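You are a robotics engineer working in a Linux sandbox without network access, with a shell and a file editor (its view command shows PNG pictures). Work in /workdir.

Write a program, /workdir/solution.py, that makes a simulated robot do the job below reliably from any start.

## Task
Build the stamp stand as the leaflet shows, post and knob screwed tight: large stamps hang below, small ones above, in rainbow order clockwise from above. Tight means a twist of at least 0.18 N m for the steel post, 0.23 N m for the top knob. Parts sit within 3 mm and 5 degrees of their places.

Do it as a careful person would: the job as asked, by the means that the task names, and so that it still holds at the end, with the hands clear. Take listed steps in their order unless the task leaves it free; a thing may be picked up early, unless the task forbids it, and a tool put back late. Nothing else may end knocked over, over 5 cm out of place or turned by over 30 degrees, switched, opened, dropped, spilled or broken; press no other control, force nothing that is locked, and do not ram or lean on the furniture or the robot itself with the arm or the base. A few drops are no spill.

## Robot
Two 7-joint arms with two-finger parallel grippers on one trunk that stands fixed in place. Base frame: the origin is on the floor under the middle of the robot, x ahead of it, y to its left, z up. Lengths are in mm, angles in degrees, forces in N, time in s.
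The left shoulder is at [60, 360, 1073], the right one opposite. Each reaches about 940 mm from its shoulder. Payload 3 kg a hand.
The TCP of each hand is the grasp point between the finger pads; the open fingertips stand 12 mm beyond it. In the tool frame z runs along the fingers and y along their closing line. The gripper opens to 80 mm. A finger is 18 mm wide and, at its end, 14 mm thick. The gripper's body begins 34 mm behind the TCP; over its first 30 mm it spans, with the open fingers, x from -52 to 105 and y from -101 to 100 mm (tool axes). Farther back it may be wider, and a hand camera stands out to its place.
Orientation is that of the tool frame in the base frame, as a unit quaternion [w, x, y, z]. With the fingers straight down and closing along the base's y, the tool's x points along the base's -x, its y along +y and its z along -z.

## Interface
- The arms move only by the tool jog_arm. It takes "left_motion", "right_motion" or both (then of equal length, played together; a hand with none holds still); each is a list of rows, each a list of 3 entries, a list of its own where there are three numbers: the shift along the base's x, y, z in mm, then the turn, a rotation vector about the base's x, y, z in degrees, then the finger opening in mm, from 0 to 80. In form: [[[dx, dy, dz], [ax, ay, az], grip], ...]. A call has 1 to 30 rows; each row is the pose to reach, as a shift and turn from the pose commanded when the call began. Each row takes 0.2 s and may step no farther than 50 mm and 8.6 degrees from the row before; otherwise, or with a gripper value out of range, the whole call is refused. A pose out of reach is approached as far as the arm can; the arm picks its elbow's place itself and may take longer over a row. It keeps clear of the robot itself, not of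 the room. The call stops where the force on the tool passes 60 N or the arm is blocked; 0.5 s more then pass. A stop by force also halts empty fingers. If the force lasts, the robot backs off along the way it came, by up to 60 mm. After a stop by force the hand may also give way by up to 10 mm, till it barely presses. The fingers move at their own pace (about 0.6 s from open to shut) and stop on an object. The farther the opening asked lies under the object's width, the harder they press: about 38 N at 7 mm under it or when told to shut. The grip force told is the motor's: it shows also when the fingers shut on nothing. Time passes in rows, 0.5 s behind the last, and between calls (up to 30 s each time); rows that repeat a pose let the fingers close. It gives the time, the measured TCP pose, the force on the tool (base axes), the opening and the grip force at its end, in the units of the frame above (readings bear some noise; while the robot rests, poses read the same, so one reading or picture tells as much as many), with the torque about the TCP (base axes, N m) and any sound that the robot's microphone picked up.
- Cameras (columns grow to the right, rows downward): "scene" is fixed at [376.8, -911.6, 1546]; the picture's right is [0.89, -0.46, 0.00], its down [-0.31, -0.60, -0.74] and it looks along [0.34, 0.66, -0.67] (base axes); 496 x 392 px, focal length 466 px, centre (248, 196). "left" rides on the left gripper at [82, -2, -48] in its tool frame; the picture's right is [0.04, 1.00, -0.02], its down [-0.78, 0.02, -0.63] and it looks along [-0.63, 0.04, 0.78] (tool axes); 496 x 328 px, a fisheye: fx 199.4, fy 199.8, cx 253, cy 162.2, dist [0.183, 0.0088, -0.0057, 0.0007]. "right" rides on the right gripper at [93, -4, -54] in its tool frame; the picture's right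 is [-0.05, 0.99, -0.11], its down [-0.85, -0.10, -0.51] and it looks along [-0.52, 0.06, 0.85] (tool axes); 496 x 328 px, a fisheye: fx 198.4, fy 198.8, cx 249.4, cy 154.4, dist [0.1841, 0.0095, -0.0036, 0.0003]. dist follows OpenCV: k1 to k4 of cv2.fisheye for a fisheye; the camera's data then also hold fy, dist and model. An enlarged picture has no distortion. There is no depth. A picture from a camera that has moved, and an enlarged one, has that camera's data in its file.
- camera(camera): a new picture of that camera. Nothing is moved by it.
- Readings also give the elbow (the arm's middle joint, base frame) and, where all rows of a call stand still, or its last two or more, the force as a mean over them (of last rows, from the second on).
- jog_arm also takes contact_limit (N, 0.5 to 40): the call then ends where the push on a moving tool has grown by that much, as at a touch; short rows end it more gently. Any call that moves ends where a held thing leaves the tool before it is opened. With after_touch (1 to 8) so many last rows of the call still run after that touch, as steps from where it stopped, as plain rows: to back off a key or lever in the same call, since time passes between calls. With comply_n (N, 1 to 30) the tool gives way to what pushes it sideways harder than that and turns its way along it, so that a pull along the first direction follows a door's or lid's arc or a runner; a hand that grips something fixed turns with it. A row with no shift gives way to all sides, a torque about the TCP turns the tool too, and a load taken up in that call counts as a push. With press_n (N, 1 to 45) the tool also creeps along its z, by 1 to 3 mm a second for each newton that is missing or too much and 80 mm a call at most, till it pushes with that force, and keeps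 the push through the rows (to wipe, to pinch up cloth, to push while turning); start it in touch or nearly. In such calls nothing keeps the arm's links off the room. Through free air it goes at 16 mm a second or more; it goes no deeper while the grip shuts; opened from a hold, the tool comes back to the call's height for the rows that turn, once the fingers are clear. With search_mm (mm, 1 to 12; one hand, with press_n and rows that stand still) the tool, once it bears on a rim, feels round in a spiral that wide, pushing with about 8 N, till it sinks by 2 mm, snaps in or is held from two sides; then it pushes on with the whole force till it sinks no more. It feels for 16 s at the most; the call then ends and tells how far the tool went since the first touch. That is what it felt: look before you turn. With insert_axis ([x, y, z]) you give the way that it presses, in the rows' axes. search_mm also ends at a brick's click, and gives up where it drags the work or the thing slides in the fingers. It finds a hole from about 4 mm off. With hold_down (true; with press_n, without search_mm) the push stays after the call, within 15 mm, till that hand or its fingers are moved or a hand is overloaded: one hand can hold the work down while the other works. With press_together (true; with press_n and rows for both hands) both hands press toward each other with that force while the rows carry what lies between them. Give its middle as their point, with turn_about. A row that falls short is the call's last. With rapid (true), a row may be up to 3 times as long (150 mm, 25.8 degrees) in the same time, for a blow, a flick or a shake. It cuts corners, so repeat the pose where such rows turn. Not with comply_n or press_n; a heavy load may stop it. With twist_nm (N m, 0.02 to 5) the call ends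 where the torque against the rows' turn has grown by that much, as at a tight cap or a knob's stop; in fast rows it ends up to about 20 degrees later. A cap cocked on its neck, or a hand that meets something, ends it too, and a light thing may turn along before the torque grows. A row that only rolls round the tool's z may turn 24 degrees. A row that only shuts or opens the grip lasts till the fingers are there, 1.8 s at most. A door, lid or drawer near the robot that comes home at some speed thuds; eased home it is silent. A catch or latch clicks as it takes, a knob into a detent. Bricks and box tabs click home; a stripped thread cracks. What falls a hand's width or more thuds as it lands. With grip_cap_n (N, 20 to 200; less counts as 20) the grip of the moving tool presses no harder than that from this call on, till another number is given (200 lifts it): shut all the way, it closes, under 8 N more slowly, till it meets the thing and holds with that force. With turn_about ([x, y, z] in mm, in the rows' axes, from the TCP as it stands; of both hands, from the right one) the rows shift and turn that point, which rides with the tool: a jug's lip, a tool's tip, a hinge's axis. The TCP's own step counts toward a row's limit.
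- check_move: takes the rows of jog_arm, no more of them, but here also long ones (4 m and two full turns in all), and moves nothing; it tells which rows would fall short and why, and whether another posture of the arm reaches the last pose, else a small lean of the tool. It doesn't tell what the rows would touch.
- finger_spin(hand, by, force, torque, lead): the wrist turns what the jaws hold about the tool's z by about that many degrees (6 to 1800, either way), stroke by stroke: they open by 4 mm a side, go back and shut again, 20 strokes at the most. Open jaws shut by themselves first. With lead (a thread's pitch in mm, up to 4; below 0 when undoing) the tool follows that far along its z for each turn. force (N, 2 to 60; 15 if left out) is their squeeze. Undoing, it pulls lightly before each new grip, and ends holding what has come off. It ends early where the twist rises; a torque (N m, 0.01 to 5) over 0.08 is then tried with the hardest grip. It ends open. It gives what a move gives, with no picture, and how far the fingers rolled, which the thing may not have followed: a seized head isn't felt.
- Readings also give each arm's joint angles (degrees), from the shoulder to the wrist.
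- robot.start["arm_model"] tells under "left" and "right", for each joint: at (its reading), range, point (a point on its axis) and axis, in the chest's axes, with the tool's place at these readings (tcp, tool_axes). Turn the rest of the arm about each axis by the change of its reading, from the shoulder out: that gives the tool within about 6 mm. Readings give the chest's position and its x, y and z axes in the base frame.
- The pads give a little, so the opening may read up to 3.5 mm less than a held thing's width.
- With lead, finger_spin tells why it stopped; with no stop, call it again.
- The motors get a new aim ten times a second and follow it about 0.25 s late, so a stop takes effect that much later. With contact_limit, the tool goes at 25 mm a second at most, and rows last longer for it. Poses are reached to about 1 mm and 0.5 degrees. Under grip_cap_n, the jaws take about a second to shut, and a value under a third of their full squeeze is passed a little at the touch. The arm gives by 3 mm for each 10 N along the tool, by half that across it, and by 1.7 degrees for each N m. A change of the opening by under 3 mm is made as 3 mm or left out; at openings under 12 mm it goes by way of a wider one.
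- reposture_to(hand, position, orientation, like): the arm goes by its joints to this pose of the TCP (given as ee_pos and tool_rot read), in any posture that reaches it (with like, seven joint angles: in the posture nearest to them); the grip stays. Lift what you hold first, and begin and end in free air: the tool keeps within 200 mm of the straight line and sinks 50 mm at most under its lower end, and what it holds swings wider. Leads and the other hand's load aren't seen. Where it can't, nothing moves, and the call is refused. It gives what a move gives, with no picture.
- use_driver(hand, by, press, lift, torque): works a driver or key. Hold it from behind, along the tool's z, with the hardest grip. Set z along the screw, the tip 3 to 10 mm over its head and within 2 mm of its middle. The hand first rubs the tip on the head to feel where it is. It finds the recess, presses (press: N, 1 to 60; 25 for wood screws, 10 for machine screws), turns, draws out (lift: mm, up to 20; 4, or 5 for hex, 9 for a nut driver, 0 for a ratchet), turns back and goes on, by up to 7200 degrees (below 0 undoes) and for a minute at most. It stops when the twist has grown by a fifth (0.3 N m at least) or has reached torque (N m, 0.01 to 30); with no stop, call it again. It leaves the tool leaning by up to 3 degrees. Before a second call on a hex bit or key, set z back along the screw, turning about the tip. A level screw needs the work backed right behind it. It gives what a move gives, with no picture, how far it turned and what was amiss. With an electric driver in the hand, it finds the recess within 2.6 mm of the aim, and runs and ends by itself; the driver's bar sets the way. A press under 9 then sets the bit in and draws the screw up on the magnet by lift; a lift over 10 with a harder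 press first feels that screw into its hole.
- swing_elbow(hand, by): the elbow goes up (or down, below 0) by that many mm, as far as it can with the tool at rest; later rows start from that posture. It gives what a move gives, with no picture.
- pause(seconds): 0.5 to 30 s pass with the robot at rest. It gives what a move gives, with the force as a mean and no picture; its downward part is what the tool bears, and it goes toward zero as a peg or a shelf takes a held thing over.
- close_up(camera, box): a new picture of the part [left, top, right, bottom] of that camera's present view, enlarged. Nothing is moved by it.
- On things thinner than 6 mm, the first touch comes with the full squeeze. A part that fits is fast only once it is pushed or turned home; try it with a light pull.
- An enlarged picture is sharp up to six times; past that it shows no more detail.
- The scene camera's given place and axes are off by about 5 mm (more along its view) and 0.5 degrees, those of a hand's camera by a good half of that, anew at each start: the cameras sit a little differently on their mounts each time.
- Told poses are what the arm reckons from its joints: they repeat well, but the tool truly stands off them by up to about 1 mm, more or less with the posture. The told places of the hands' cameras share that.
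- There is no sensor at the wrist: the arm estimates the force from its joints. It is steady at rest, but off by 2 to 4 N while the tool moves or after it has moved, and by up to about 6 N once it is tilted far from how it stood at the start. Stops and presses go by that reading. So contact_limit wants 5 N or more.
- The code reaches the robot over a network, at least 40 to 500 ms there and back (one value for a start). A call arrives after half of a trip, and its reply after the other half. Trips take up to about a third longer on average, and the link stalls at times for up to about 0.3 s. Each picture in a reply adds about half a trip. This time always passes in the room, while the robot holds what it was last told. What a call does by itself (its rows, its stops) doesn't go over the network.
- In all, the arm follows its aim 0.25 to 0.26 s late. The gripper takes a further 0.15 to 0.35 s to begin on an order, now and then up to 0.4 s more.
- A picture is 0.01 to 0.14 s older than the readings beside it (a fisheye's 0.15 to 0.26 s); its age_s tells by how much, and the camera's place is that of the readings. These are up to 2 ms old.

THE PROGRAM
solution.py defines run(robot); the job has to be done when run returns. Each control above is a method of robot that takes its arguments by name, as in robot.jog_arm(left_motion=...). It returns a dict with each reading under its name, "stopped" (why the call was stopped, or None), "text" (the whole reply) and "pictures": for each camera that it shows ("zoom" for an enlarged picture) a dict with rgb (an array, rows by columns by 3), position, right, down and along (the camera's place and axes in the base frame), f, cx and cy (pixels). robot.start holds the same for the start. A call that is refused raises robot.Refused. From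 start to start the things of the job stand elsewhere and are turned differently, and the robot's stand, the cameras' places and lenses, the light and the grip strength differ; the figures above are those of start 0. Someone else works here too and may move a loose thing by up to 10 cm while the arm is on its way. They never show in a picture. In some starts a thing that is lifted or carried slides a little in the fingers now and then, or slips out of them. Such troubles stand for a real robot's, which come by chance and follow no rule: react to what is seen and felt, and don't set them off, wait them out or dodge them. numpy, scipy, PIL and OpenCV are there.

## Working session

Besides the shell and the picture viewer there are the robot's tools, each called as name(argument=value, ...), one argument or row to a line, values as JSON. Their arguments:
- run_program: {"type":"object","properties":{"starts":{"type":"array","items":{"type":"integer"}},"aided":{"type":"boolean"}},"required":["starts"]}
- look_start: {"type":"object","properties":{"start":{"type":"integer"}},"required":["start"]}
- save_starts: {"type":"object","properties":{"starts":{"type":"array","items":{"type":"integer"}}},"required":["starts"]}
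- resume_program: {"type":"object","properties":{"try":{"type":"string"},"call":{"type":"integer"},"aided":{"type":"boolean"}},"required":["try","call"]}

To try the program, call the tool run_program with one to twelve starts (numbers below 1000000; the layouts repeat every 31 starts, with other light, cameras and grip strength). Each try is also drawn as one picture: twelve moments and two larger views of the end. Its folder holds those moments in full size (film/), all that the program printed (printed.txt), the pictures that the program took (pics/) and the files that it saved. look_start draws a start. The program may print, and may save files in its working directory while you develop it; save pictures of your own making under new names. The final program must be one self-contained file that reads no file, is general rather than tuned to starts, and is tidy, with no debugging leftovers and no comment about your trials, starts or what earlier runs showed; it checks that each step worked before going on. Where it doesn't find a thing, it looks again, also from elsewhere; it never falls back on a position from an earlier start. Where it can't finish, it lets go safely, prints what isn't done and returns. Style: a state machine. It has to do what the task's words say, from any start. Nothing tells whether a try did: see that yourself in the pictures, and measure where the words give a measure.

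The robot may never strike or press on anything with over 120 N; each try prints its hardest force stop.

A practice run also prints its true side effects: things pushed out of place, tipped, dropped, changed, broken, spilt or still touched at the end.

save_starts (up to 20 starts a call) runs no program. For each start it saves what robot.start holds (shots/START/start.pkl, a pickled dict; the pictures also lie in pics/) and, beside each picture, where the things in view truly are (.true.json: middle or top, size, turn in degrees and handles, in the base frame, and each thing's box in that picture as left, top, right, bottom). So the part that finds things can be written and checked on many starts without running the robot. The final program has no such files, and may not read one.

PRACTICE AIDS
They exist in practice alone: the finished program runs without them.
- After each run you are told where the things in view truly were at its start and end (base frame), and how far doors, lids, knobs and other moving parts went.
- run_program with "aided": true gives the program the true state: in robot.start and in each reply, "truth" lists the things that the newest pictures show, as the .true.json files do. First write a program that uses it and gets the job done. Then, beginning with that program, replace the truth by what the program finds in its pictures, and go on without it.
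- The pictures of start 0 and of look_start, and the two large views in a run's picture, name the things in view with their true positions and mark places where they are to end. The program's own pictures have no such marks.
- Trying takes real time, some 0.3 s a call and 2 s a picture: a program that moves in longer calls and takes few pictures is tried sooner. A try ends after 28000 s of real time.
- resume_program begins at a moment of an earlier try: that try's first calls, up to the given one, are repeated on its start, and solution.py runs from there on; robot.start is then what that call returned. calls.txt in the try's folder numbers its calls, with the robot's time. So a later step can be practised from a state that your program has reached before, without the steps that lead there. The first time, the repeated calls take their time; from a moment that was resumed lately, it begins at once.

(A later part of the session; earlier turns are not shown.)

```bash
cd /workdir/dev && wc -l *.py && ./lg 038_start170 262 310 a | cut -c1-260
```

```text
   251 a_shapes.py
     8 again.py
   342 b_vision.py
    79 base.py
    19 bf.py
    18 bh.py
    24 bl.py
    26 bp.py
    20 br.py
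    29 bs.py
   340 c_find.py
    18 chk.py
     8 cv.py
   209 d_arm.py
    14 dr.py
    25 e1.py
    39 e2.py
    28 e3.py
    45 e4.py
    38 e5.py
   274 e_scene.py
     4 ed.py
   323 f_plan.py
    17 fa.py
    20 fa2.py
    96 fk.py
   701 g_job.py
    13 mv.py
    16 rp.py
    13 sv.py
    19 t1.py
    42 t10.py
    14 t11.py
    25 t2.py
    51 t3.py
    31 t4.py
    28 t5.py
    30 t6.py
    22 t7.py
     6 t8.py
    37 t9.py
     5 tops.py
    15 ty.py
    60 vt.py
    13 wb.py
    18 why.py
    11 x1.py
    16 x2.py
    16 x3.py
    20 x4.py
    15 x5.py
    13 x6.py
    18 x7.py
    10 x8.py
    10 yaws.py
   107 z_dev.py
  3709 total
 262 519 hold large red stamp 0.11 tcp shift [1.1 0. 0. ] rot [-0. -1.8 -0. ] err [ 0.5 -1.2 1.9] tilt 4 yaw 36.0
 262 519 stand large disc True 0.84 el 0.38 moved [-0.1 0. 0.4] -0.4 err [1.2 1.3 1.8] tilt 0 yaw -105.0 dyaw -0.3
 262 519 way [array([817. ,-64.7,910.1]),array([817. ,-64.7,867.1]),array([768.6,-51.5,867.1]),array([768.6,-51.5,855.1])]
 263 524 . r 14 (cl 10) [795.9,-59.4,867.4] F [1.2,-0.7,1] Mz -0.19 gap 21.6 56.9 q [-17 75 60 65 -33 55 -66] 
 264 527 ! r 11 (cl 8) [768.6,-53.7,859.7] F [-1.4,-4.9,-0.2] Mz -0.19 gap 21.6 56.9 q [-20 72 60 75 -34 50 -62] stopped in row 11: force; the 
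 265 529 . r 1 [769.1,-51.2,859.8] F [-0.7,-1.1,-0.7] Mz -0.26 gap 25.6 0.0 q [-20 72 60 74 -34 50 -62] 
 266 530 . r 1 [769,-51.3,859.8] F [-0.7,-1.2,-0.7] Mz -0.26 gap 33.6 0.0 q [-20 72 60 74 -34 50 -62] 
 267 532 . r 7 [769.1,-83.5,911.8] F [0.5,-0.8,0.2] Mz -0.24 gap 33.6 0.1 q [-25 67 62 78 -31 53 -63] 
 267 532 CHECK large red stamp right
 269 534 stand large disc True 0.86 el 0.43 moved [ 0.1 -1. 0.4] 0.5 err [1.3 0.3 2.2] tilt 0 yaw -105.0 dyaw 0.2
 269 534 placed large red stamp True 0.87 off [ 0.2 -1.3 0. ] -0.0 TRUE r +0.6 t -0.9 err [0.9 0.2 1.4] tilt 0 yaw 35.0
 269 534 CHOOSE large red stamp right
 269 534 plan turn 240 (large purple stamp,right,15,-48,(1.7)) cpu 5.5
 269 534 MOVE_STAND large purple stamp right
 271 546 . r 18 [709.2,-40.6,988] F [-1.1,0.5,0.9] Mz -0.26 gap 37.6 0.0 q [ -15 57 67 76 -52 79 -126] 
 273 547 stand large disc True 0.98 el 0.91 moved [-0.6 -0. -0.3] -0.1 err [0.7 0.3 1.8] tilt 0 yaw -105.0 dyaw 0.1
 274 550 . r 8 (cl 10) [708.9,-40.6,951.4] F [-0.5,-0.5,0.4] Mz -0.15 gap 37.6 0.0 q [ -15 59 64 78 -53 76 -126] 
 276 552 stand large disc True 0.98 el 0.88 moved [-0.5 0.2 -0. ] 0.0 err [0.2 0.5 1.8] tilt 0 yaw -105.0 dyaw 0.1
 277 554 . r 5 (cl 10) [707.7,-40.6,927.7] F [-0.3,-0.1,0.3] Mz -0.02 gap 37.6 0.1 q [ -16 61 64 79 -55 74 -125] 
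 278 556 . r 1 [707.6,-41.2,927.7] F [-0.1,-1.1,1.3] Mz -0.06 gap 24.0 56.5 q [ -15 61 64 78 -55 74 -125] 
 279 557 . r 1 [707.6,-41.2,927.7] F [-0.7,-1.3,-3.4] Mz -0.06 gap 24.0 56.7 q [ -15 61 64 78 -55 74 -125] 
 280 558 . r 1 [707.6,-41.2,927.7] F [-1.1,-1.1,-11.8] Mz -0.05 gap 24.0 56.8 q [ -15 61 64 78 -54 74 -125] 
 281 559 . r 1 [707.7,-41.2,927.7] F [-1.4,-0.5,-21.6] Mz -0.08 gap 24.0 56.8 q [ -15 61 64 78 -54 74 -125] 
 282 560 . r 1 [708,-41.1,928] F [0.1,1.5,-29.2] Mz -0.06 gap 24.0 57.2 q [ -15 61 64 79 -55 74 -125] 
 283 567 . r 30 [708.5,-41.6,944.6] F [-2.9,-5,4.3] Mz -0.08 gap 7.6 56.9 q [ 0 44 35 80 -26 64 87] 
 284 568 . r 3 [709.1,-42.3,944.6] F [-3.3,-8.3,6.1] Mz -0.05 gap 7.4 56.6 q [ 3 43 32 81 -23 63 102] 
 284 568 stroke [240. 8. 0.] {} -> 240 False 
 285 570 . r 7 [709.1,-42.3,944.5] F [-7.1,-9.4,25.4] Mz -0.28 gap 7.4 57.1 q [ 3 43 32 81 -23 63 102] 
 286 573 . r 1 [709.2,-42.3,944.7] F [-0.3,-0.7,1.3] Mz -0.26 gap 27.4 0.1 q [ 3 42 31 81 -23 62 102] 
 287 575 . r 1 [709.2,-42.3,944.6] F [-0.3,-0.7,1.2] Mz -0.26 gap 35.4 0.1 q [ 3 42 31 81 -23 62 102] 
 288 577 . r 6 [707.5,-40.8,987] F [-0.8,-0.3,-0.6] Mz -0.32 gap 35.4 0.1 q [ 3 40 32 78 -21 68 100] 
 288 577 TROUBLE Trouble(the right arm fell short)
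 288 577 RECOVER post right
 290 578 stand large disc True 0.92 el 0.91 moved [ 1.3 0.9 -0.6] 1.3 err [ 0.5 -0.2 1.2] tilt 0 yaw -164.0 dyaw -0.0
 290 578 CHOOSE post right
 290 578 plan turn 0 (large purple stamp,right,15,-48,(1.7)) cpu 0.6
 290 578 FETCH large purple stamp right
 292 584 . r 11 [733.6,-212.4,876] F [-0.5,0.1,1.3] Mz -0.04 gap 35.4 0.0 q [ -8 38 25 100 -42 42 78] 
 295 588 . r 8 (cl 10) [741.4,-219.5,840.2] F [0.1,0.5,0.8] Mz -0.05 gap 35.4 0.1 q [ -7 42 23 98 -43 40 79] 
 298 592 . r 5 (cl 10) [746.8,-223.5,817.8] F [-0.6,-0.6,1] Mz 0.11 gap 35.4 0.0 q [ -6 45 22 96 -44 38 79] 
 299 594 . r 1 [746.7,-223.6,817.8] F [-0.8,-0.4,0.8] Mz -0.03 gap 21.6 57.0 q [ -7 45 22 96 -44 37 79] 
 300 596 . r 5 [746.4,-223.4,857.3] F [0.6,-1.1,1.3] Mz -0.15 gap 21.6 57.3 q [ -9 41 25 98 -43 41 78] 
 300 596 DELIVER large purple stamp right
 300 596 HANG large purple stamp right
 302 600 . r 14 [600.8,-13.9,908.2] F [0.1,1.5,0.8] Mz -0.14 gap 21.6 56.9 q [ 2 29 35 112 -43 41 79] 
 304 601 hold large purple stamp 0.89 tcp shift [ 0.7 -0.5 0.5] rot [ 0. -1.1 0. ] err [0.6 0.4 1.1] tilt 1 yaw -74.0
 304 601 stand foot True 1.00 el 0.65 moved [0. 0. 0.] 0.0 err [0.5 0.8 0.8] tilt 0 yaw -142.0
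 304 601 way [array([601.8,-13.9,908.3]),array([601.8,-13.9,865.3]),array([650.5,-26. ,865.3]),array([650.5,-26. ,853.3])]
 305 606 . r 14 (cl 10) [622.4,-19.3,865.4] F [-0.3,0.6,0] Mz -0.17 gap 21.6 57.1 q [ 2 36 32 108 -48 40 80] 
 306 609 . r 11 (cl 8) [651.1,-25.5,854.1] F [-2.3,-0.5,0.4] Mz 0.03 gap 21.6 56.9 q [ 3 40 31 102 -47 40 76] 
 307 610 . r 1 [651.2,-25.5,853.5] F [-0.4,0.6,0.8] Mz -0.08 gap 25.6 0.1 q [ 3 40 31 102 -47 40 76] 
 308 612 . r 1 [651.2,-25.5,853.6] F [-0.4,0.5,0.8] Mz -0.07 gap 33.6 0.0 q [ 3 40 31 102 -47 40 76] 
 309 614 . r 7 [636.9,-22.5,912] F [0.5,-0.8,1.4] Mz -0.13 gap 33.6 0.1 q [ -1 33 36 106 -43 44 74] 
 309 614 CHECK large purple stamp right
```

```bash
cd /workdir/dev && cat g_job.py
```

```text
# ---------------------------------------------------------------- the job

OVERVIEW_HEIGHT, FREE_HEIGHT = 1115.0, 1170.0
OVERVIEWS = ((440.0, 10.0), (380.0, 0.0), (490.0, 14.0))
CALIBRATION_POSES = ((-70, 0, 290), (-70, 0, 165), (0, 18, 165), (85, 0, 165), (165, -22, 165))
SEARCH_ROLLS = (0, 80, -70, 160)
SEARCH_GRID = tuple(itertools.product((500.0, 780.0), (-620.0, -360.0, -100.0, 160.0, 400.0)))
STROKE, USUAL_TURNS, LEAST_SINK = 270.0, {"post": 4.3, "knob": 6.0}, {"post": 3.0, "knob": 1.6}
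SNUG_TWIST, PROOF_TWIST = 0.4, 0.33
MOST_VISITS, MOST_CORRECTIONS, MOST_HOIST, WARY_STEP = 20, 3, 12.0, 6.0


class Job:
    """The state machine. Each state is a method that returns the next state, or None at the end."""

    def __init__(self, robot):
        readings = dict(robot.start)
        self.robot = robot
        self.arms = [Arm(robot, hand, readings) for hand in HANDS]
        self.arm = self.arms[1]
        self.scene = self.planner = None
        self.views, self.measures, self.false_starts, self.second_looks = [], {}, 0, 0
        self.part = self.grasp = self.hold = None
        self.relay, self.spin, self.stand_turn, self.stand_shift = False, 0.0, 0.0, 0 * Z
        self.way_out, self.trouble, self.wary = [], None, False
        self.wound = 0.0
        self.tight, self.inspected, self.moved_early = set(), set(), set()
        self.misses, self.corrections = collections.Counter(), collections.Counter()

    def run(self):
        state, visits = self.survey, collections.Counter()
        while state is not None:
            visits[state, self.part] += 1
            if visits[state, self.part] > MOST_VISITS:
                print(f"Giving up: {self.trouble or 'the work does not get on'}.")
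                state = self.finish
            try:
                state = state()
            except (Trouble, self.robot.Refused) as trouble:
                state, self.trouble = self.recover, trouble

    # ------------------------------------------------------------ moves and looks that the states share

    @property
    def calibrated(self):
        return len(self.measures) == len(self.arms)

    def held(self):
        return [] if self.hold is None else [self.part.at(self.arm.T @ self.hold)]

    def load(self):
        """The held part in the tool frame, if there is one."""
        return None if self.hold is None else self.part.at(self.hold)

    def go(self, goal, *beyond):
        """Takes the working arm to the goal if there is a clear way and it can go on from there. Tells whether it did."""
        stations = self.planner.route(self.arm, goal, self.load())
        if stations is None or not self.arm.can_go(*stations, *beyond):
            return False
        self.arm.move(*stations, step=WARY_STEP if self.wary else ROW_MM)
        return True

    def travel(self, goal, purpose=None):
        """Takes the working arm to the goal, if need be by way of its usual posture high over the desk.

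        If it can't get there, the pose `purpose` isn't chosen again.
        """
        arm, beyond = self.arm, [] if purpose is None else [purpose]
        try:
            if self.go(goal, *beyond):
                return
            if any(self.go(pose([x, np.clip(arm.T[1, 3], -500, 500), FREE_HEIGHT], arm.T[:3, :3])) for x in (450.0, 560.0)):
                arm.unwind()
                if self.go(goal, *beyond):
                    return
            raise NoWay(f"the {arm.hand} arm has no way to the {self.part}")
        except (NoWay, Bump):
            self.planner.banned += [(arm, T) for T in beyond]
            raise

    def park(self, arm):
        self.arm = arm
        goal = pose([400.0, 500.0 * arm.side, OVERVIEW_HEIGHT], tool_axes(0.0))
        if not arm.is_at(goal, 30.0):
            self.travel(goal)
            if arm.twisted:
                arm.unwind()

    def use(self, arm):
        """Makes this the working arm, with the other one out of its way."""
        self.park(self.arms[1 - self.arms.index(arm)])
        self.arm = arm
        return arm

    def look(self, point=None, radius=None, beside=()):
        """Takes a picture and measures in it the held part, the stand and the loose parts."""
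        view = self.arm.look(point, radius)
        if self.hold is not None:
            self.hold = measure_hold(self.part, self.hold, view, self.scene.known)
        self.scene.observe(view, [*self.held(), *beside])
        if point is not None and not self.scene.complete:
            self.scene.observe(self.arm.look(), [*self.held(), *beside])
        return view

    def go_and_look(self, point, roll, height, radius=None):
        """Looks at a point from nearby, with the hand rolled so far from its usual yaw."""
        nearest = min(self.arms, key=lambda arm: norm(point - arm.shoulder) - 150 * (arm is self.arm))
        arm = self.use(nearest) if self.hold is None else self.arm
        yaw = arm.azimuth(point) - arm.side * roll
        T = pose(point - 70 * heading(yaw) + height * Z, tool_axes(yaw))
        points = self.scene.obstacles()
        while arm.stretch(T) > EASY_STRETCH or self.planner.room(arm, T, points, FULL_OPENING, self.load()) < 25:
            T = shifted(T, 10 * Z - 15 * heading(arm.azimuth(T[:3, 3])))
        self.travel(T)
        return self.look(None if radius is None else point, radius)

    def look_around(self, spot, roll):
        """Takes a wide view of the desk round a spot. Returns it in a list, which is empty if the hand can't get there."""
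        try:
            return [self.go_and_look(np.array([*spot[:2], self.scene.desk]), roll, 240.0 if self.scene.stand_known else 320.0)]
        except NoWay:
            return []

    def look_at_stand(self, roll):
        view = self.go_and_look(self.scene.lead.origin - 20 * Z, roll, 140.0, 125.0)
        if self.scene.stand_known and self.scene.mounted("small disc"):
            self.scene.follow_lower_tier(view)
        return view

    def take(self, grasp):
        """Closes the fingers on a part, looking twice on the way in whether things are still as planned."""
        part, arm, scene, T = grasp.part, self.use(grasp.arm), self.scene, grasp.T
        arm.opening = grasp.width + SPARE_OPENING
        self.travel(hover_over(T), T)
        for short in (24.0, 0.0):
            before = {other: other.T for other in scene.known}
            wide = short or part.kind in PLATES
            self.look(*(self.stand_ball() if part in scene.stand else () if wide else (part.centre, part.radius + 60)))
            if not scene.complete or any(norm(other.origin - was[:3, 3]) > 8 for other, was in before.items()):
                raise Trouble(f"things have moved near the {part}")
            T = turned(shifted(T, part.origin - before[part][:3, 3]), swing(before[part][:3, 2], part.axis), part.origin)
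            self.way_out = [hover_over(T)]
            if arm.creep(shifted(T, -short * T[:3, 2])):
                raise self.fumble(T, f"met something at the {part}")
        self.close_on(part, grasp.width)

    def close_on(self, part, width):
        """Shuts the fingers on a part of this width. A fallen one may stay askew between them."""
        self.arm.grip(0)
        excess = self.arm.gap - width
        if excess < -5.5 and part.kind in SCREWED and part in self.scene.stand and part not in self.tight:
            self.scene.put(part, self.scene.missing)
            raise Trouble(f"the {part} has left its stud")
        if not -5.5 < excess < (3.5 if part.upright else SPARE_OPENING - 3):
            raise self.fumble(self.arm.T, f"didn't close on the {part}")

    def fumble(self, T, what):
        """The trouble of a grasp that failed. Others are tried before it is chosen again."""
        self.planner.banned.append((self.arm, T))
        return Trouble(f"the fingers {what}")

    def carry(self, grasp):
        """Notes that the part now rides with the hand. Unless the opening says otherwise, the fingers have squared it."""
        self.hold = inverse(self.arm.T) @ grasp.part.T
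        axis = self.hold[:3, 2]
        if self.arm.gap < grasp.width + 3.5 * grasp.part.upright + 1:
            squared = grasp.part.at(turned(self.hold, swing(axis, axis * (Y if abs(axis[1]) > 0.8 else X + Z)), 0 * Z))
            self.hold = shifted(squared.T, -Y * squared.centre)
        self.scene.put(grasp.part)

    def release(self):
        """Opens the fingers in two steps, since a light part may follow one of them at first, and draws back."""
        arm = self.arm
        if self.hold is not None:
            self.part.T, self.hold = arm.T @ self.hold, None
        self.way_out, self.wary = [hover_over(arm.T)], False
        width = max(arm.gap, self.part.grip_width)
        for spare in (3.0, SPARE_OPENING - 2):
            arm.grip(width + spare)
        self.back_out()

    def back_out(self):
        way, self.way_out = self.way_out, []
        if way:
            self.arm.move(*way, step=12.0)

    def stand_ball(self):
        lead = self.scene.lead
        return lead.centre, lead.radius + 35

    def line_up(self, spot=None):
        """Brings the held part near its place on the stand, or near a spot on the desk, and measures both.

        Returns the way in, or None if it has changed or the stand can't be made out from here.
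        """
        def way_in():
            return self.planner.way_in(self.part, spot if on_desk else self.scene.place_of(self.part), self.hold, self.spin, on_desk)

        on_desk = spot is not None
        planned = way_in()
        self.travel(planned[0], planned[-1])
        self.look()
        if not (on_desk or self.scene.stand_known):
            self.planner.banned.append((self.arm, planned[-1]))
            return None
        way = way_in()
        change = inverse(planned[0]) @ way[0]
        return way if norm(change[:3, 3]) < 7 and norm(turn_vector(change[:3, :3])) < 5 else None

    def miss(self, what):
        """The trouble of a part that missed its place. Every second time it is set down and gripped anew."""
        self.misses[self.part] += 1
        self.relay = self.misses[self.part] % 2 == 0 or "disc" in self.part.kind
        return Trouble(f"the {self.part} {what}")

    def is_caught(self):
        """Tries with a light pull whether the held part has caught on its thread."""
        return self.arm.creep(shifted(self.arm.T, 10 * Z), step=2.0, limit=8.0)

    def top_grasp(self, part, angle, shift=0 * Z):
        """A grasp along the stand's axis, from which the hand can roll clockwise by the angle.

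        A part that is covered by a disc is gripped by its stud.
        """
        point, width = part.origin + Z * grasp_height(part, 0), part.grip_width
        if part.kind == STUD_OF.get(self.scene.lead.kind):
            point, width = part.point(SHOULDER + HUB_TOP) + Z * (fingertip_depth(0) + 1.8), 2 * STUD_RADIUS * part.scale
        arm = min(self.arms, key=lambda arm: max(arm.stretch(pose(point, DOWN)), arm.stretch(pose(point + shift, DOWN)),
                                                 660 + (arm is not self.arm)))
        low, high = ROLL_RANGE[arm.hand]
        yaw = arm.azimuth(point) + np.clip(angle / 2, low + 5 + angle, high - 5)
        return Grasp(0.0, part, arm, 0, pose(point, tool_axes(yaw)), width)

    def stroke(self, angle, speed, sink, **options):
        """Rolls clockwise by `speed` a row while aiming `sink` mm lower. Returns the angle and whether it stopped."""
        arm, start = self.arm, self.arm.T
        self.way_out = [hover_over(start)]
        angles = np.linspace(0, angle, int(np.ceil(abs(angle) / speed)) + 1)
        poses = [shifted(turned(start, start[:3, 2] * a), -Z * (sink + (sink > 0) * THREAD_PITCH * a / 360)) for a in angles]
        stopped = arm.play([poses[0], *poses, shifted(poses[-1], Z * sink)], **options)
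        return arm.attitude(start)[1] - arm.attitude(arm.T)[1], bool(stopped)

    def roll_left(self):
        """How far the hand can still roll clockwise."""
        return self.arm.roll(self.arm.T) - ROLL_RANGE[self.arm.hand][0] - 5

    def turns_left(self):
        """About how many more turns the thread takes."""
        return USUAL_TURNS[self.part.kind] - self.wound / 360

    def regrip(self):
        """Opens the fingers, rolls back for a full stroke and closes them again on the post or the knob."""
        arm, part = self.arm, self.part
        arm.grip(part.grip_width + SPARE_OPENING)
        if norm((arm.T - part.T)[:2, 3]) > 5.5:
            raise Trouble(f"the stand has shifted under the {part}")
        start, angle = arm.T, STROKE - self.roll_left()
        rolls = [turned(start, -start[:3, 2] * angle * share) for share in eased(abs(angle) / 22, 2)]
        thread_left = max(1.0, THREAD_PITCH * self.turns_left())
        height = self.scene.place_of(part)[2, 3] + grasp_height(part, 0) + thread_left
        goal = pose([*part.origin[:2], height], tool_axes(arm.attitude(start)[1] + angle))
        if arm.play(rolls):
            raise Trouble(f"the hand met something at the {part}")
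        arm.move(goal)
        self.close_on(part, part.grip_width)

    # ------------------------------------------------------------ states: getting to know the desk

    def survey(self):
        """Looks over the desk from above and finds its height, the foot, the discs and the leaflet."""
        (left, right), (x, tilt) = self.arms, OVERVIEWS[self.false_starts % len(OVERVIEWS)]
        views = []
        for arm, y in ((right, -520.0), (left, 0.0), (left, 280.0), (right, -250.0)):
            rise = Z * max(0.0, OVERVIEW_HEIGHT - 60 - arm.T[2, 3])
            arm.move(shifted(arm.T, rise), pose([x, y, OVERVIEW_HEIGHT], tool_axes(0.0, tilt)))
            views.append(arm.look())
        self.views = sorted(views, key=lambda view: view.eye[1])
        desk, scale = np.mean(list(self.measures.values()), 0) if self.calibrated else (find_desk_height(self.views), 1.0)
        parts = []
        for kind in PLATES:
            parts.append(first_sight(kind, parts[0].scale if parts else scale, views, desk, parts))
            if parts[-1] is None:
                raise Trouble(f"the {kind} isn't to be seen")
        leaflet = find_leaflet(views, parts[0])
        if leaflet is None:
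            raise Trouble("the leaflet isn't to be seen")
        for part in parts * self.calibrated:
            part.scale = scale
        self.scene = Scene(desk, parts[0], parts[1:], refine_leaflet(leaflet, views) if self.calibrated else leaflet)
        self.planner = Planner(self.scene, self.arms)
        return self.take_stock if self.calibrated else self.calibrate

    def calibrate(self):
        """Looks at a large part from all round, to learn how a camera sits, the desk's height and the kit's scale."""
        arm = self.use(next(arm for arm in self.arms[::-1] if arm not in self.measures))
        part = min(self.scene.known, key=lambda part: norm(part.origin - arm.shoulder))
        azimuth, views = arm.azimuth(part.origin), []
        for roll, tilt, height in CALIBRATION_POSES:
< truncated lines 301-382 >
...oose))
        for part in (part for part in scene.loose if step_of(part) > step and part not in self.moved_early):
            if part.upright and norm(part.origin - scene.foot.origin) < 260 and not planner.is_handy(part) and planner.any_grasps(part):
                return self.plan_relay([part])
        grasps = {part: planner.grasps(part) for part in scene.loose if step_of(part) == step}
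        self.stand_turn, self.grasp = planner.next_move(grasps)
        if self.grasp is None:
            return self.plan_relay(list(grasps))
        self.part, self.stand_shift = self.grasp.part, 0 * Z
        self.relay = self.part.kind == "knob" and not self.part.upright
        return self.move_stand if self.stand_turn else self.fetch

    def plan_relay(self, parts):
        """Gets ready to move one of the parts to a handier place, or something that is in their way."""
        self.grasp = self.planner.clearing_move(parts)
        if self.grasp is None:
            self.stand_turn, self.stand_shift = 0.0, self.planner.stand_shift(parts)
            if self.stand_shift is not None:
                return self.move_stand
            self.second_looks += 1
            self.planner.banned.clear()
            if self.second_looks % 5:
                self.look_around(parts[0].centre, SEARCH_ROLLS[self.second_looks % len(SEARCH_ROLLS)])
            else:
                self.scene.disbelieve(parts[0])
            raise Trouble(f"the {parts[0]} can't be gripped")
        self.part, self.relay = self.grasp.part, True
        return self.fetch

    def fetch(self):
        """Picks the chosen part up. A disc will hide the stand, so the stand is measured first."""
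        part, arm = self.part, self.use(self.grasp.arm)
        if "disc" in part.kind and not self.relay:
            self.sight_stud()
        self.take(self.grasp)
        self.carry(self.grasp)
        self.way_out = [shifted(arm.T, lift_of(part, arm.T))]
        self.back_out()
        if "disc" in part.kind or not part.upright:
            self.look()
        return self.deliver

    def sight_stud(self):
        stud = self.scene.mounted(STUD_OF[self.part.kind]).point(STUD_TOP)
        T = pose(stud + 40 * Z, tool_axes(self.arm.azimuth(stud)))
        self.travel(shifted(T, T[:3, 0] * max(0.0, 1.1 * (self.arm.stretch(T) - EASY_STRETCH))))
        self.look(*self.stand_ball())

    def deliver(self):
        """Decides where the held part goes: to its place if the hand can take it there, else back to the desk."""
        for roll in SEARCH_ROLLS:
            if not self.scene.stand_known:
                self.look_around(self.scene.foot.origin, roll)
        self.wary |= not self.scene.stand_known
        if self.relay or not self.scene.stand_known:
            return self.set_down
        cost, self.spin = self.planner.placings(self.arm, self.part, self.hold, self.scene.place_of(self.part))[0]
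        if not np.isfinite(cost):
            return self.set_down
        return self.hang if self.part.colour else self.mount

    def set_down(self):
        """Sets the held part down on a free spot of the desk."""
        arm, part = self.arm, self.part
        place, self.spin = self.planner.resting_place(arm, part, self.hold)
        way = self.line_up(place)
        if way is None:
            return self.set_down
        above, down = way
        self.way_out = [above]
        if not arm.creep(shifted(down, 3 * Z), limit=6.0):
            arm.creep(shifted(down, -4 * Z), step=1.5, limit=5.0)
        self.scene.put(part, self.scene.loose)
        self.moved_early.add(part)
        self.release()
        part.T = pose([*part.origin[:2], place[2, 3]], turn(Z * self.spin) @ place[:3, :3])
        self.look(part.centre, part.radius + 70)
        return self.choose

    def mount(self):
        """Lowers a disc, the post or the knob over its stud."""
        arm, part = self.arm, self.part
        way = self.line_up()
        if way is None:
            return self.deliver
        above, seat = way
        self.way_out = [above]
        if not arm.creep(shifted(above, (6 - STUD_GAP) * Z), limit=6.0):
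            arm.creep(shifted(seat, -4 * Z), step=2.5, limit=6.0)
        tip = above[2, 3] - STUD_GAP
        sunk = (arm.T[2, 3] if tip < arm.T[2, 3] < tip + 4 else tip) - LEAST_SINK.get(part.kind, 3.0)
        lowest, highest = (seat[2, 3], sunk) if part.kind in SCREWED else (seat[2, 3] - 3, seat[2, 3] + 3)
        for feel_for_hole in (True, False, False):
            if feel_for_hole and arm.T[2, 3] > sunk - 1:
                arm.play([arm.T] * 4, press_n=8.0, search_mm=5.0, insert_axis=[0.0, 0.0, -1.0])
            elif not highest <= arm.T[2, 3] < sunk:
                break
            arm.creep(shifted(arm.T, Z * (seat[2, 3] - 4 - arm.T[2, 3])), step=2.5, limit=6.0)
        if not (lowest < arm.T[2, 3] < highest or part.kind in SCREWED and self.is_caught()):
            raise self.miss("didn't go onto its stud")
        move_together(self.scene.stand, pose((arm.T - seat)[:3, 3] * [1, 1, 0]))
        if part.kind in SCREWED:
            self.scene.put(part, self.scene.stand)
            self.wound = 0.0
            return self.screw
        self.release()
        return self.check

    def hang(self):
        """Slides a stamp's neck into its slot and lowers its head onto the disc."""
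        arm = self.arm
        way = self.line_up()
        if way is None:
            return self.deliver
        _, entry, over, seat = way
        out = self.scene.place_of(self.part)[:3, 0]
        self.way_out = [arm.T]
        if arm.creep(entry, shifted(entry, -out * (self.part.radius + 4))):
            raise self.miss("met something before its slot")
        self.way_out = [entry] + self.way_out
        if arm.creep(over, shifted(seat, 0.3 * Z), step=4.0, limit=8.0) and norm((arm.T - seat)[:2, 3]) > 2.5:
            raise self.miss("didn't slide into its slot")
        self.release()
        return self.check

    def check(self):
        """Measures where the part that was just let go has come to rest."""
        scene, part = self.scene, self.part
        view = self.look(*self.stand_ball(), beside=[part]) if part.colour else self.look(beside=[part])
        if not scene.find_on_stand(part, view):
            scene.put(part, scene.missing)
            raise Trouble(f"the {part} isn't on the stand")
        scene.put(part, scene.stand)
        return self.choose

    def adjust(self):
        """Takes a part that is on the stand but off its place, and moves it there."""
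        scene, part = self.scene, self.part
        grasps = self.planner.grasps(part)
        if not grasps:
            return self.choose
        grasp = min(grasps, key=lambda grasp: grasp.cost - 5 * (grasp.arm is self.arm))
        self.take(grasp)
        self.carry(grasp)
        if "disc" in part.kind:
            self.look()
        shift, angle = scene.off_place(self.held()[0])
        start, goal = self.arm.T, turned(shifted(self.arm.T, -shift * [1, 1, 0]), -angle * Z)
        self.arm.creep(shifted(start, 3 * Z), shifted(goal, 3 * Z), goal, step=2.0)
        self.release()
        return self.check

    def realign(self):
        """Turns back the small disc that the knob has dragged along. The knob then has to be tightened anew.

        The hub doesn't follow a grip on its corners, so it is gripped from another side each time.
        """
        scene, part = self.scene, self.part
        self.take(self.top_grasp(part, 30.0 * self.corrections[self.realign, part]))
        self.tight.discard(scene.mounted("knob"))
        angle, _ = self.stroke(scene.off_place(part)[1], 1.0, 6.0)
        part.T = turned(part.T, -angle * Z)
        self.release()
        return self.choose

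    def screw(self):
        """Gets a hold of the post or the knob, which stands on its stud, with the tool along its axis."""
        part, scene, hold = self.part, self.scene, self.hold
        if hold is None:
            self.take(self.top_grasp(part, STROKE))
            return self.run_down
        if angle_between(hold[:3, 2], -Z) < 3 and norm(hold[:3, 3] - Z * grasp_height(part, 0)) < 3:
            part.T, self.hold = pose(self.arm.T[:3, 3] - Z * hold[2, 3]), None
            return self.run_down
        self.release()
        part.T = pose([*scene.place_of(part)[:2, 3], part.origin[2]])
        return self.screw

    def run_down(self):
        """Makes one stroke down the thread. Pressing on the part keeps the foot from turning along.

        The knob goes slowly near the end, since a late stop would turn the post and the small disc along.
        """
        if self.roll_left() < 30:
            self.regrip()
        gently = self.part.kind == "knob" and self.turns_left() < 2.5
        angle, snug = self.stroke(self.roll_left(), 3.0 if gently else 12.0, 6.0, twist_nm=PROOF_TWIST if gently else SNUG_TWIST)
        self.wound += angle
        return self.tighten if snug or self.turns_left() < -4 else self.run_down

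    def tighten(self):
        """Tries with a fresh grip whether the part bears more than the twist asked for, at once and without turning."""
        part = self.part
        self.regrip()
        overdue = self.turns_left() < -4
        angle, firm = self.stroke(30.0, 1.5, 9.0 if overdue else 6.0, twist_nm=PROOF_TWIST)
        self.wound += angle
        if overdue and not firm:
            raise Trouble(f"the {part} doesn't get tight")
        if not firm or angle > 6:
            return self.tighten if firm else self.run_down
        if self.turns_left() > 2:
            self.wound += self.stroke(self.roll_left() - STROKE, 6.0, 0.0)[0]
            raise Trouble(f"the {part} binds on its thread")
        return self.bed_in if part.kind == "post" else self.let_go

    def bed_in(self):
        """Keeps a firm twist on the post for a while, so that it doesn't give when the knob is tightened on it."""
        self.stroke(72.0, 0.3, 12.0)
        return self.let_go

    def let_go(self):
        """Lets go of the tight post or knob."""
        part, scene = self.part, self.scene
        self.release()
        part.T = scene.place_of(part)
        self.tight.add(part)
        return self.remeasure

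    def move_stand(self):
        """Takes the stand's weight by its top, and turns empty slots to the front or shifts it aside."""
        scene = self.scene
        self.part = scene.mounted("knob") or scene.mounted("post") or scene.foot
        self.take(self.top_grasp(self.part, self.stand_turn, self.stand_shift))
        arm, start, hoist = self.arm, self.arm.T, 0.0
        while hoist < MOST_HOIST and arm.T[2, 3] < start[2, 3] + 1:
            arm.play([shifted(arm.T, 3 * Z)])
            hoist += 3
        if self.stand_turn:
            self.stroke(self.stand_turn, 8.0, 0.0)
        else:
            arm.play(arm.through([shifted(arm.T, self.stand_shift)], step=6.0))
        arm.play(arm.through([shifted(arm.T, -hoist * Z)], step=2.0))
        motion = arm.T @ inverse(start)
        move_together(scene.stand, turned(pose((arm.T - start)[:3, 3] * [1, 1, 0]), Z * bearing(motion[:3, 0]), arm.T[:3, 3]))
        self.release()
        return self.remeasure

    def remeasure(self):
        """Finds out anew how the stand is turned, after the hand has twisted it."""
        self.scene.stand_known = False
        self.look_at_stand(np.clip(-self.arm.side * self.arm.roll(self.arm.T), -60, 100))
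        return self.choose

    def inspect(self):
        """Looks at the stand from three sides once a tier is full, to see that every stamp still hangs in its slot."""
        scene = self.scene
        top, stamps = scene.stand[-1].kind, [part for part in scene.stand if part.colour]
        expected, found = set(), set()
        for roll in (140, 30, -80):
            try:
                view = self.look_at_stand(roll)
            except NoWay:
                continue
            if not scene.stand_known:
                return self.choose
            shown = {stamp for stamp in stamps if Outline(stamp, view, scene.known).share > 0.35} - found
            expected |= shown
            found |= {stamp for stamp in shown if scene.find_on_stand(stamp, view)}
        for self.part in expected - found:
            scene.put(self.part, scene.missing)
            raise Trouble(f"the {self.part} has left its slot")
        self.inspected.add(top)
        return self.choose

    # ------------------------------------------------------------ states: trouble and the end

    def recover(self):
        """Gets the hand back into free air after a trouble and finds out what it still holds.

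        After a bump the stand is sought anew, and the arms go slowly until they have delivered a part.
        """
        arm = self.arm
        if not self.calibrated or self.scene.area is None:
            self.false_starts += 1
            return self.survey
        if isinstance(self.trouble, Bump):
            self.scene.stand_known, self.wary = False, True
        if self.hold is not None and (arm.lost_hold or arm.gap < 3):
            self.part.T, self.hold = arm.T @ self.hold, None
            self.scene.put(self.part, self.scene.missing)
            self.way_out = [shifted(arm.T, LIFT * Z)] * bool(self.way_out)
        if self.hold is None and arm.opening == 0:
            arm.grip(max(arm.gap, self.part.grip_width) + SPARE_OPENING)
        self.back_out()
        self.look()
        return self.choose

    def finish(self):
        """Lets go of what is held, takes the hands away and says what isn't done."""
        steps = [self.back_out, self.set_down] * (self.hold is not None) + [self.empty_hand]
        steps += [functools.partial(self.park, arm) for arm in self.arms if self.planner]
        for step in steps:
            with contextlib.suppress(Trouble, self.robot.Refused):
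                step()
        undone = self.undone()
        print(f"Not done: {'; '.join(undone)}." if undone else "The stamp stand is built.")
        return None

    def empty_hand(self):
        """Lowers what is still held till it rests on something, and lets go."""
        for part in self.held():
            self.arm.creep(shifted(self.arm.T, Z * (self.scene.desk - part.lowest)), limit=6.0)
        if self.arm.opening == 0:
            self.release()
            if self.part not in self.scene.known:
                self.scene.put(self.part, self.scene.loose)

    def undone(self):
        scene = self.scene
        if scene is None or scene.area is None:
            return ["the whole stand"]
        absent = scene.loose + scene.missing + self.held()
        return ([f"the {part} isn't on the stand" for part in absent]
                + [f"the {part} isn't tight" for part in scene.stand if part.kind in SCREWED and part not in self.tight]
                + [f"the {part} is off its place" for part in scene.stand[1:] if not scene.sits_well(part, 3.0, 5.0)])


def run(robot):
    Job(robot).run()
```

```bash
cd /workdir/dev && sed -n 298,385p g_job.py
```

```text
        part = min(self.scene.known, key=lambda part: norm(part.origin - arm.shoulder))
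        azimuth, views = arm.azimuth(part.origin), []
        for roll, tilt, height in CALIBRATION_POSES:
            T = pose(part.origin + Z * height, tool_axes(azimuth - arm.side * roll, tilt))
            self.travel(shifted(T, -heading(azimuth) * max(20 + 1.5 * abs(tilt), 1.1 * (arm.stretch(T) - 680))))
            views.append(arm.look(part.point(10.0), 110.0))
            if rough_fit(part, views[-1]).score < GOOD_FIT:
                raise Trouble(f"the {part} isn't where it was")
        if fit_mount(part, views, ()) < 0.7:
            raise Trouble(f"the {arm.hand} camera's views don't agree")
        arm.mount = views[0].mount
        self.measures[arm] = part.origin[2], part.scale
        self.park(arm)
        return self.survey if self.calibrated else self.calibrate

    def take_stock(self):
        """Finds all parts in the views of the calibrated cameras."""
        self.scene.check_plates(self.views)
        self.scene.look_for_missing(self.views)
        return self.search

    def search(self):
        """Looks from other places until nothing is missing and every part has been seen from two sides."""
        scene = self.scene
        last_seen = ([scene.foot] * (not scene.stand_known) + scene.missing + scene.doubtful + [scene.foot])[0].origin
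        outlooks = [(last_seen, roll) for roll in SEARCH_ROLLS] + [(spot, roll) for roll in SEARCH_ROLLS[:2] for spot in SEARCH_GRID]
        for spot, roll in outlooks:
            if scene.missing or not scene.stand_known:
                self.look_around(spot, roll)
            for part in scene.doubtful:
                if part in scene.doubtful:
                    self.confirm(part)
            if scene.complete:
                return self.sort_out if scene.area is None else self.choose
        print(f"Not found: the {[*scene.missing, *scene.doubtful, 'stand'][0]}.")
        return self.finish

    def confirm(self, part):
        """Looks at a part from other sides and seeks it in those views together.

        If no two of them show it, it counts only where it keeps its place among the kit.
        """
        scene, centre, views = self.scene, part.centre, []
        for roll in SEARCH_ROLLS:
            views += self.look_around(part.centre, roll)
            if len(views) > 2 and part in scene.doubtful + scene.missing:
                scene.put(part, scene.missing)
                scene.look_for_missing(views)
            if part not in scene.doubtful:
                return
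        if norm(part.centre - centre) > 20 or scene.beyond_kit(centre) > USUAL_STRAY / 2:
            scene.put(part, scene.missing)
        part.only_seen_from = None

    def sort_out(self):
        """Settles the stamps' colours and the kit's area, once all parts have been found."""
        tell_colours_apart([part for part in self.scene.loose if part.colour])
        self.scene.mark_out(self.views)
        return self.choose

    # ------------------------------------------------------------ states: building

    def choose(self):
        """Decides what comes next in the leaflet's order, and how to get at it."""
        scene, planner = self.scene, self.planner
        if self.hold is not None:
            return self.deliver
        if not scene.complete:
            return self.search
        top = scene.stand[-1].kind
        self.part = scene.stand[-1]
        if top in SCREWED and self.part not in self.tight:
            return self.screw
        kind, most_angle, correction = ("small disc", 3.2, self.realign) if top == "knob" else (top, 2.0, self.adjust)
        for self.part in (part for part in scene.stand[1:] if part.kind == kind):
            if not scene.sits_well(self.part, 1.8, most_angle) and self.corrections[correction, self.part] < MOST_CORRECTIONS:
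                self.corrections[correction, self.part] += 1
                return correction
        if top in OTHER_SIZE and top not in self.inspected and all(part.kind != top for part in scene.loose):
            return self.inspect
        if not scene.loose:
            return self.finish
        if top == "foot" and not planner.reaches_stand():
            return self.plan_relay([scene.foot])
        step = min(map(step_of, scene.loose))
        for part in (part for part in scene.loose if step_of(part) > step and part not in self.moved_early):
            if part.upright and norm(part.origin - scene.foot.origin) < 260 and not planner.is_handy(part) and planner.any_grasps(part):
                return self.plan_relay([part])
```

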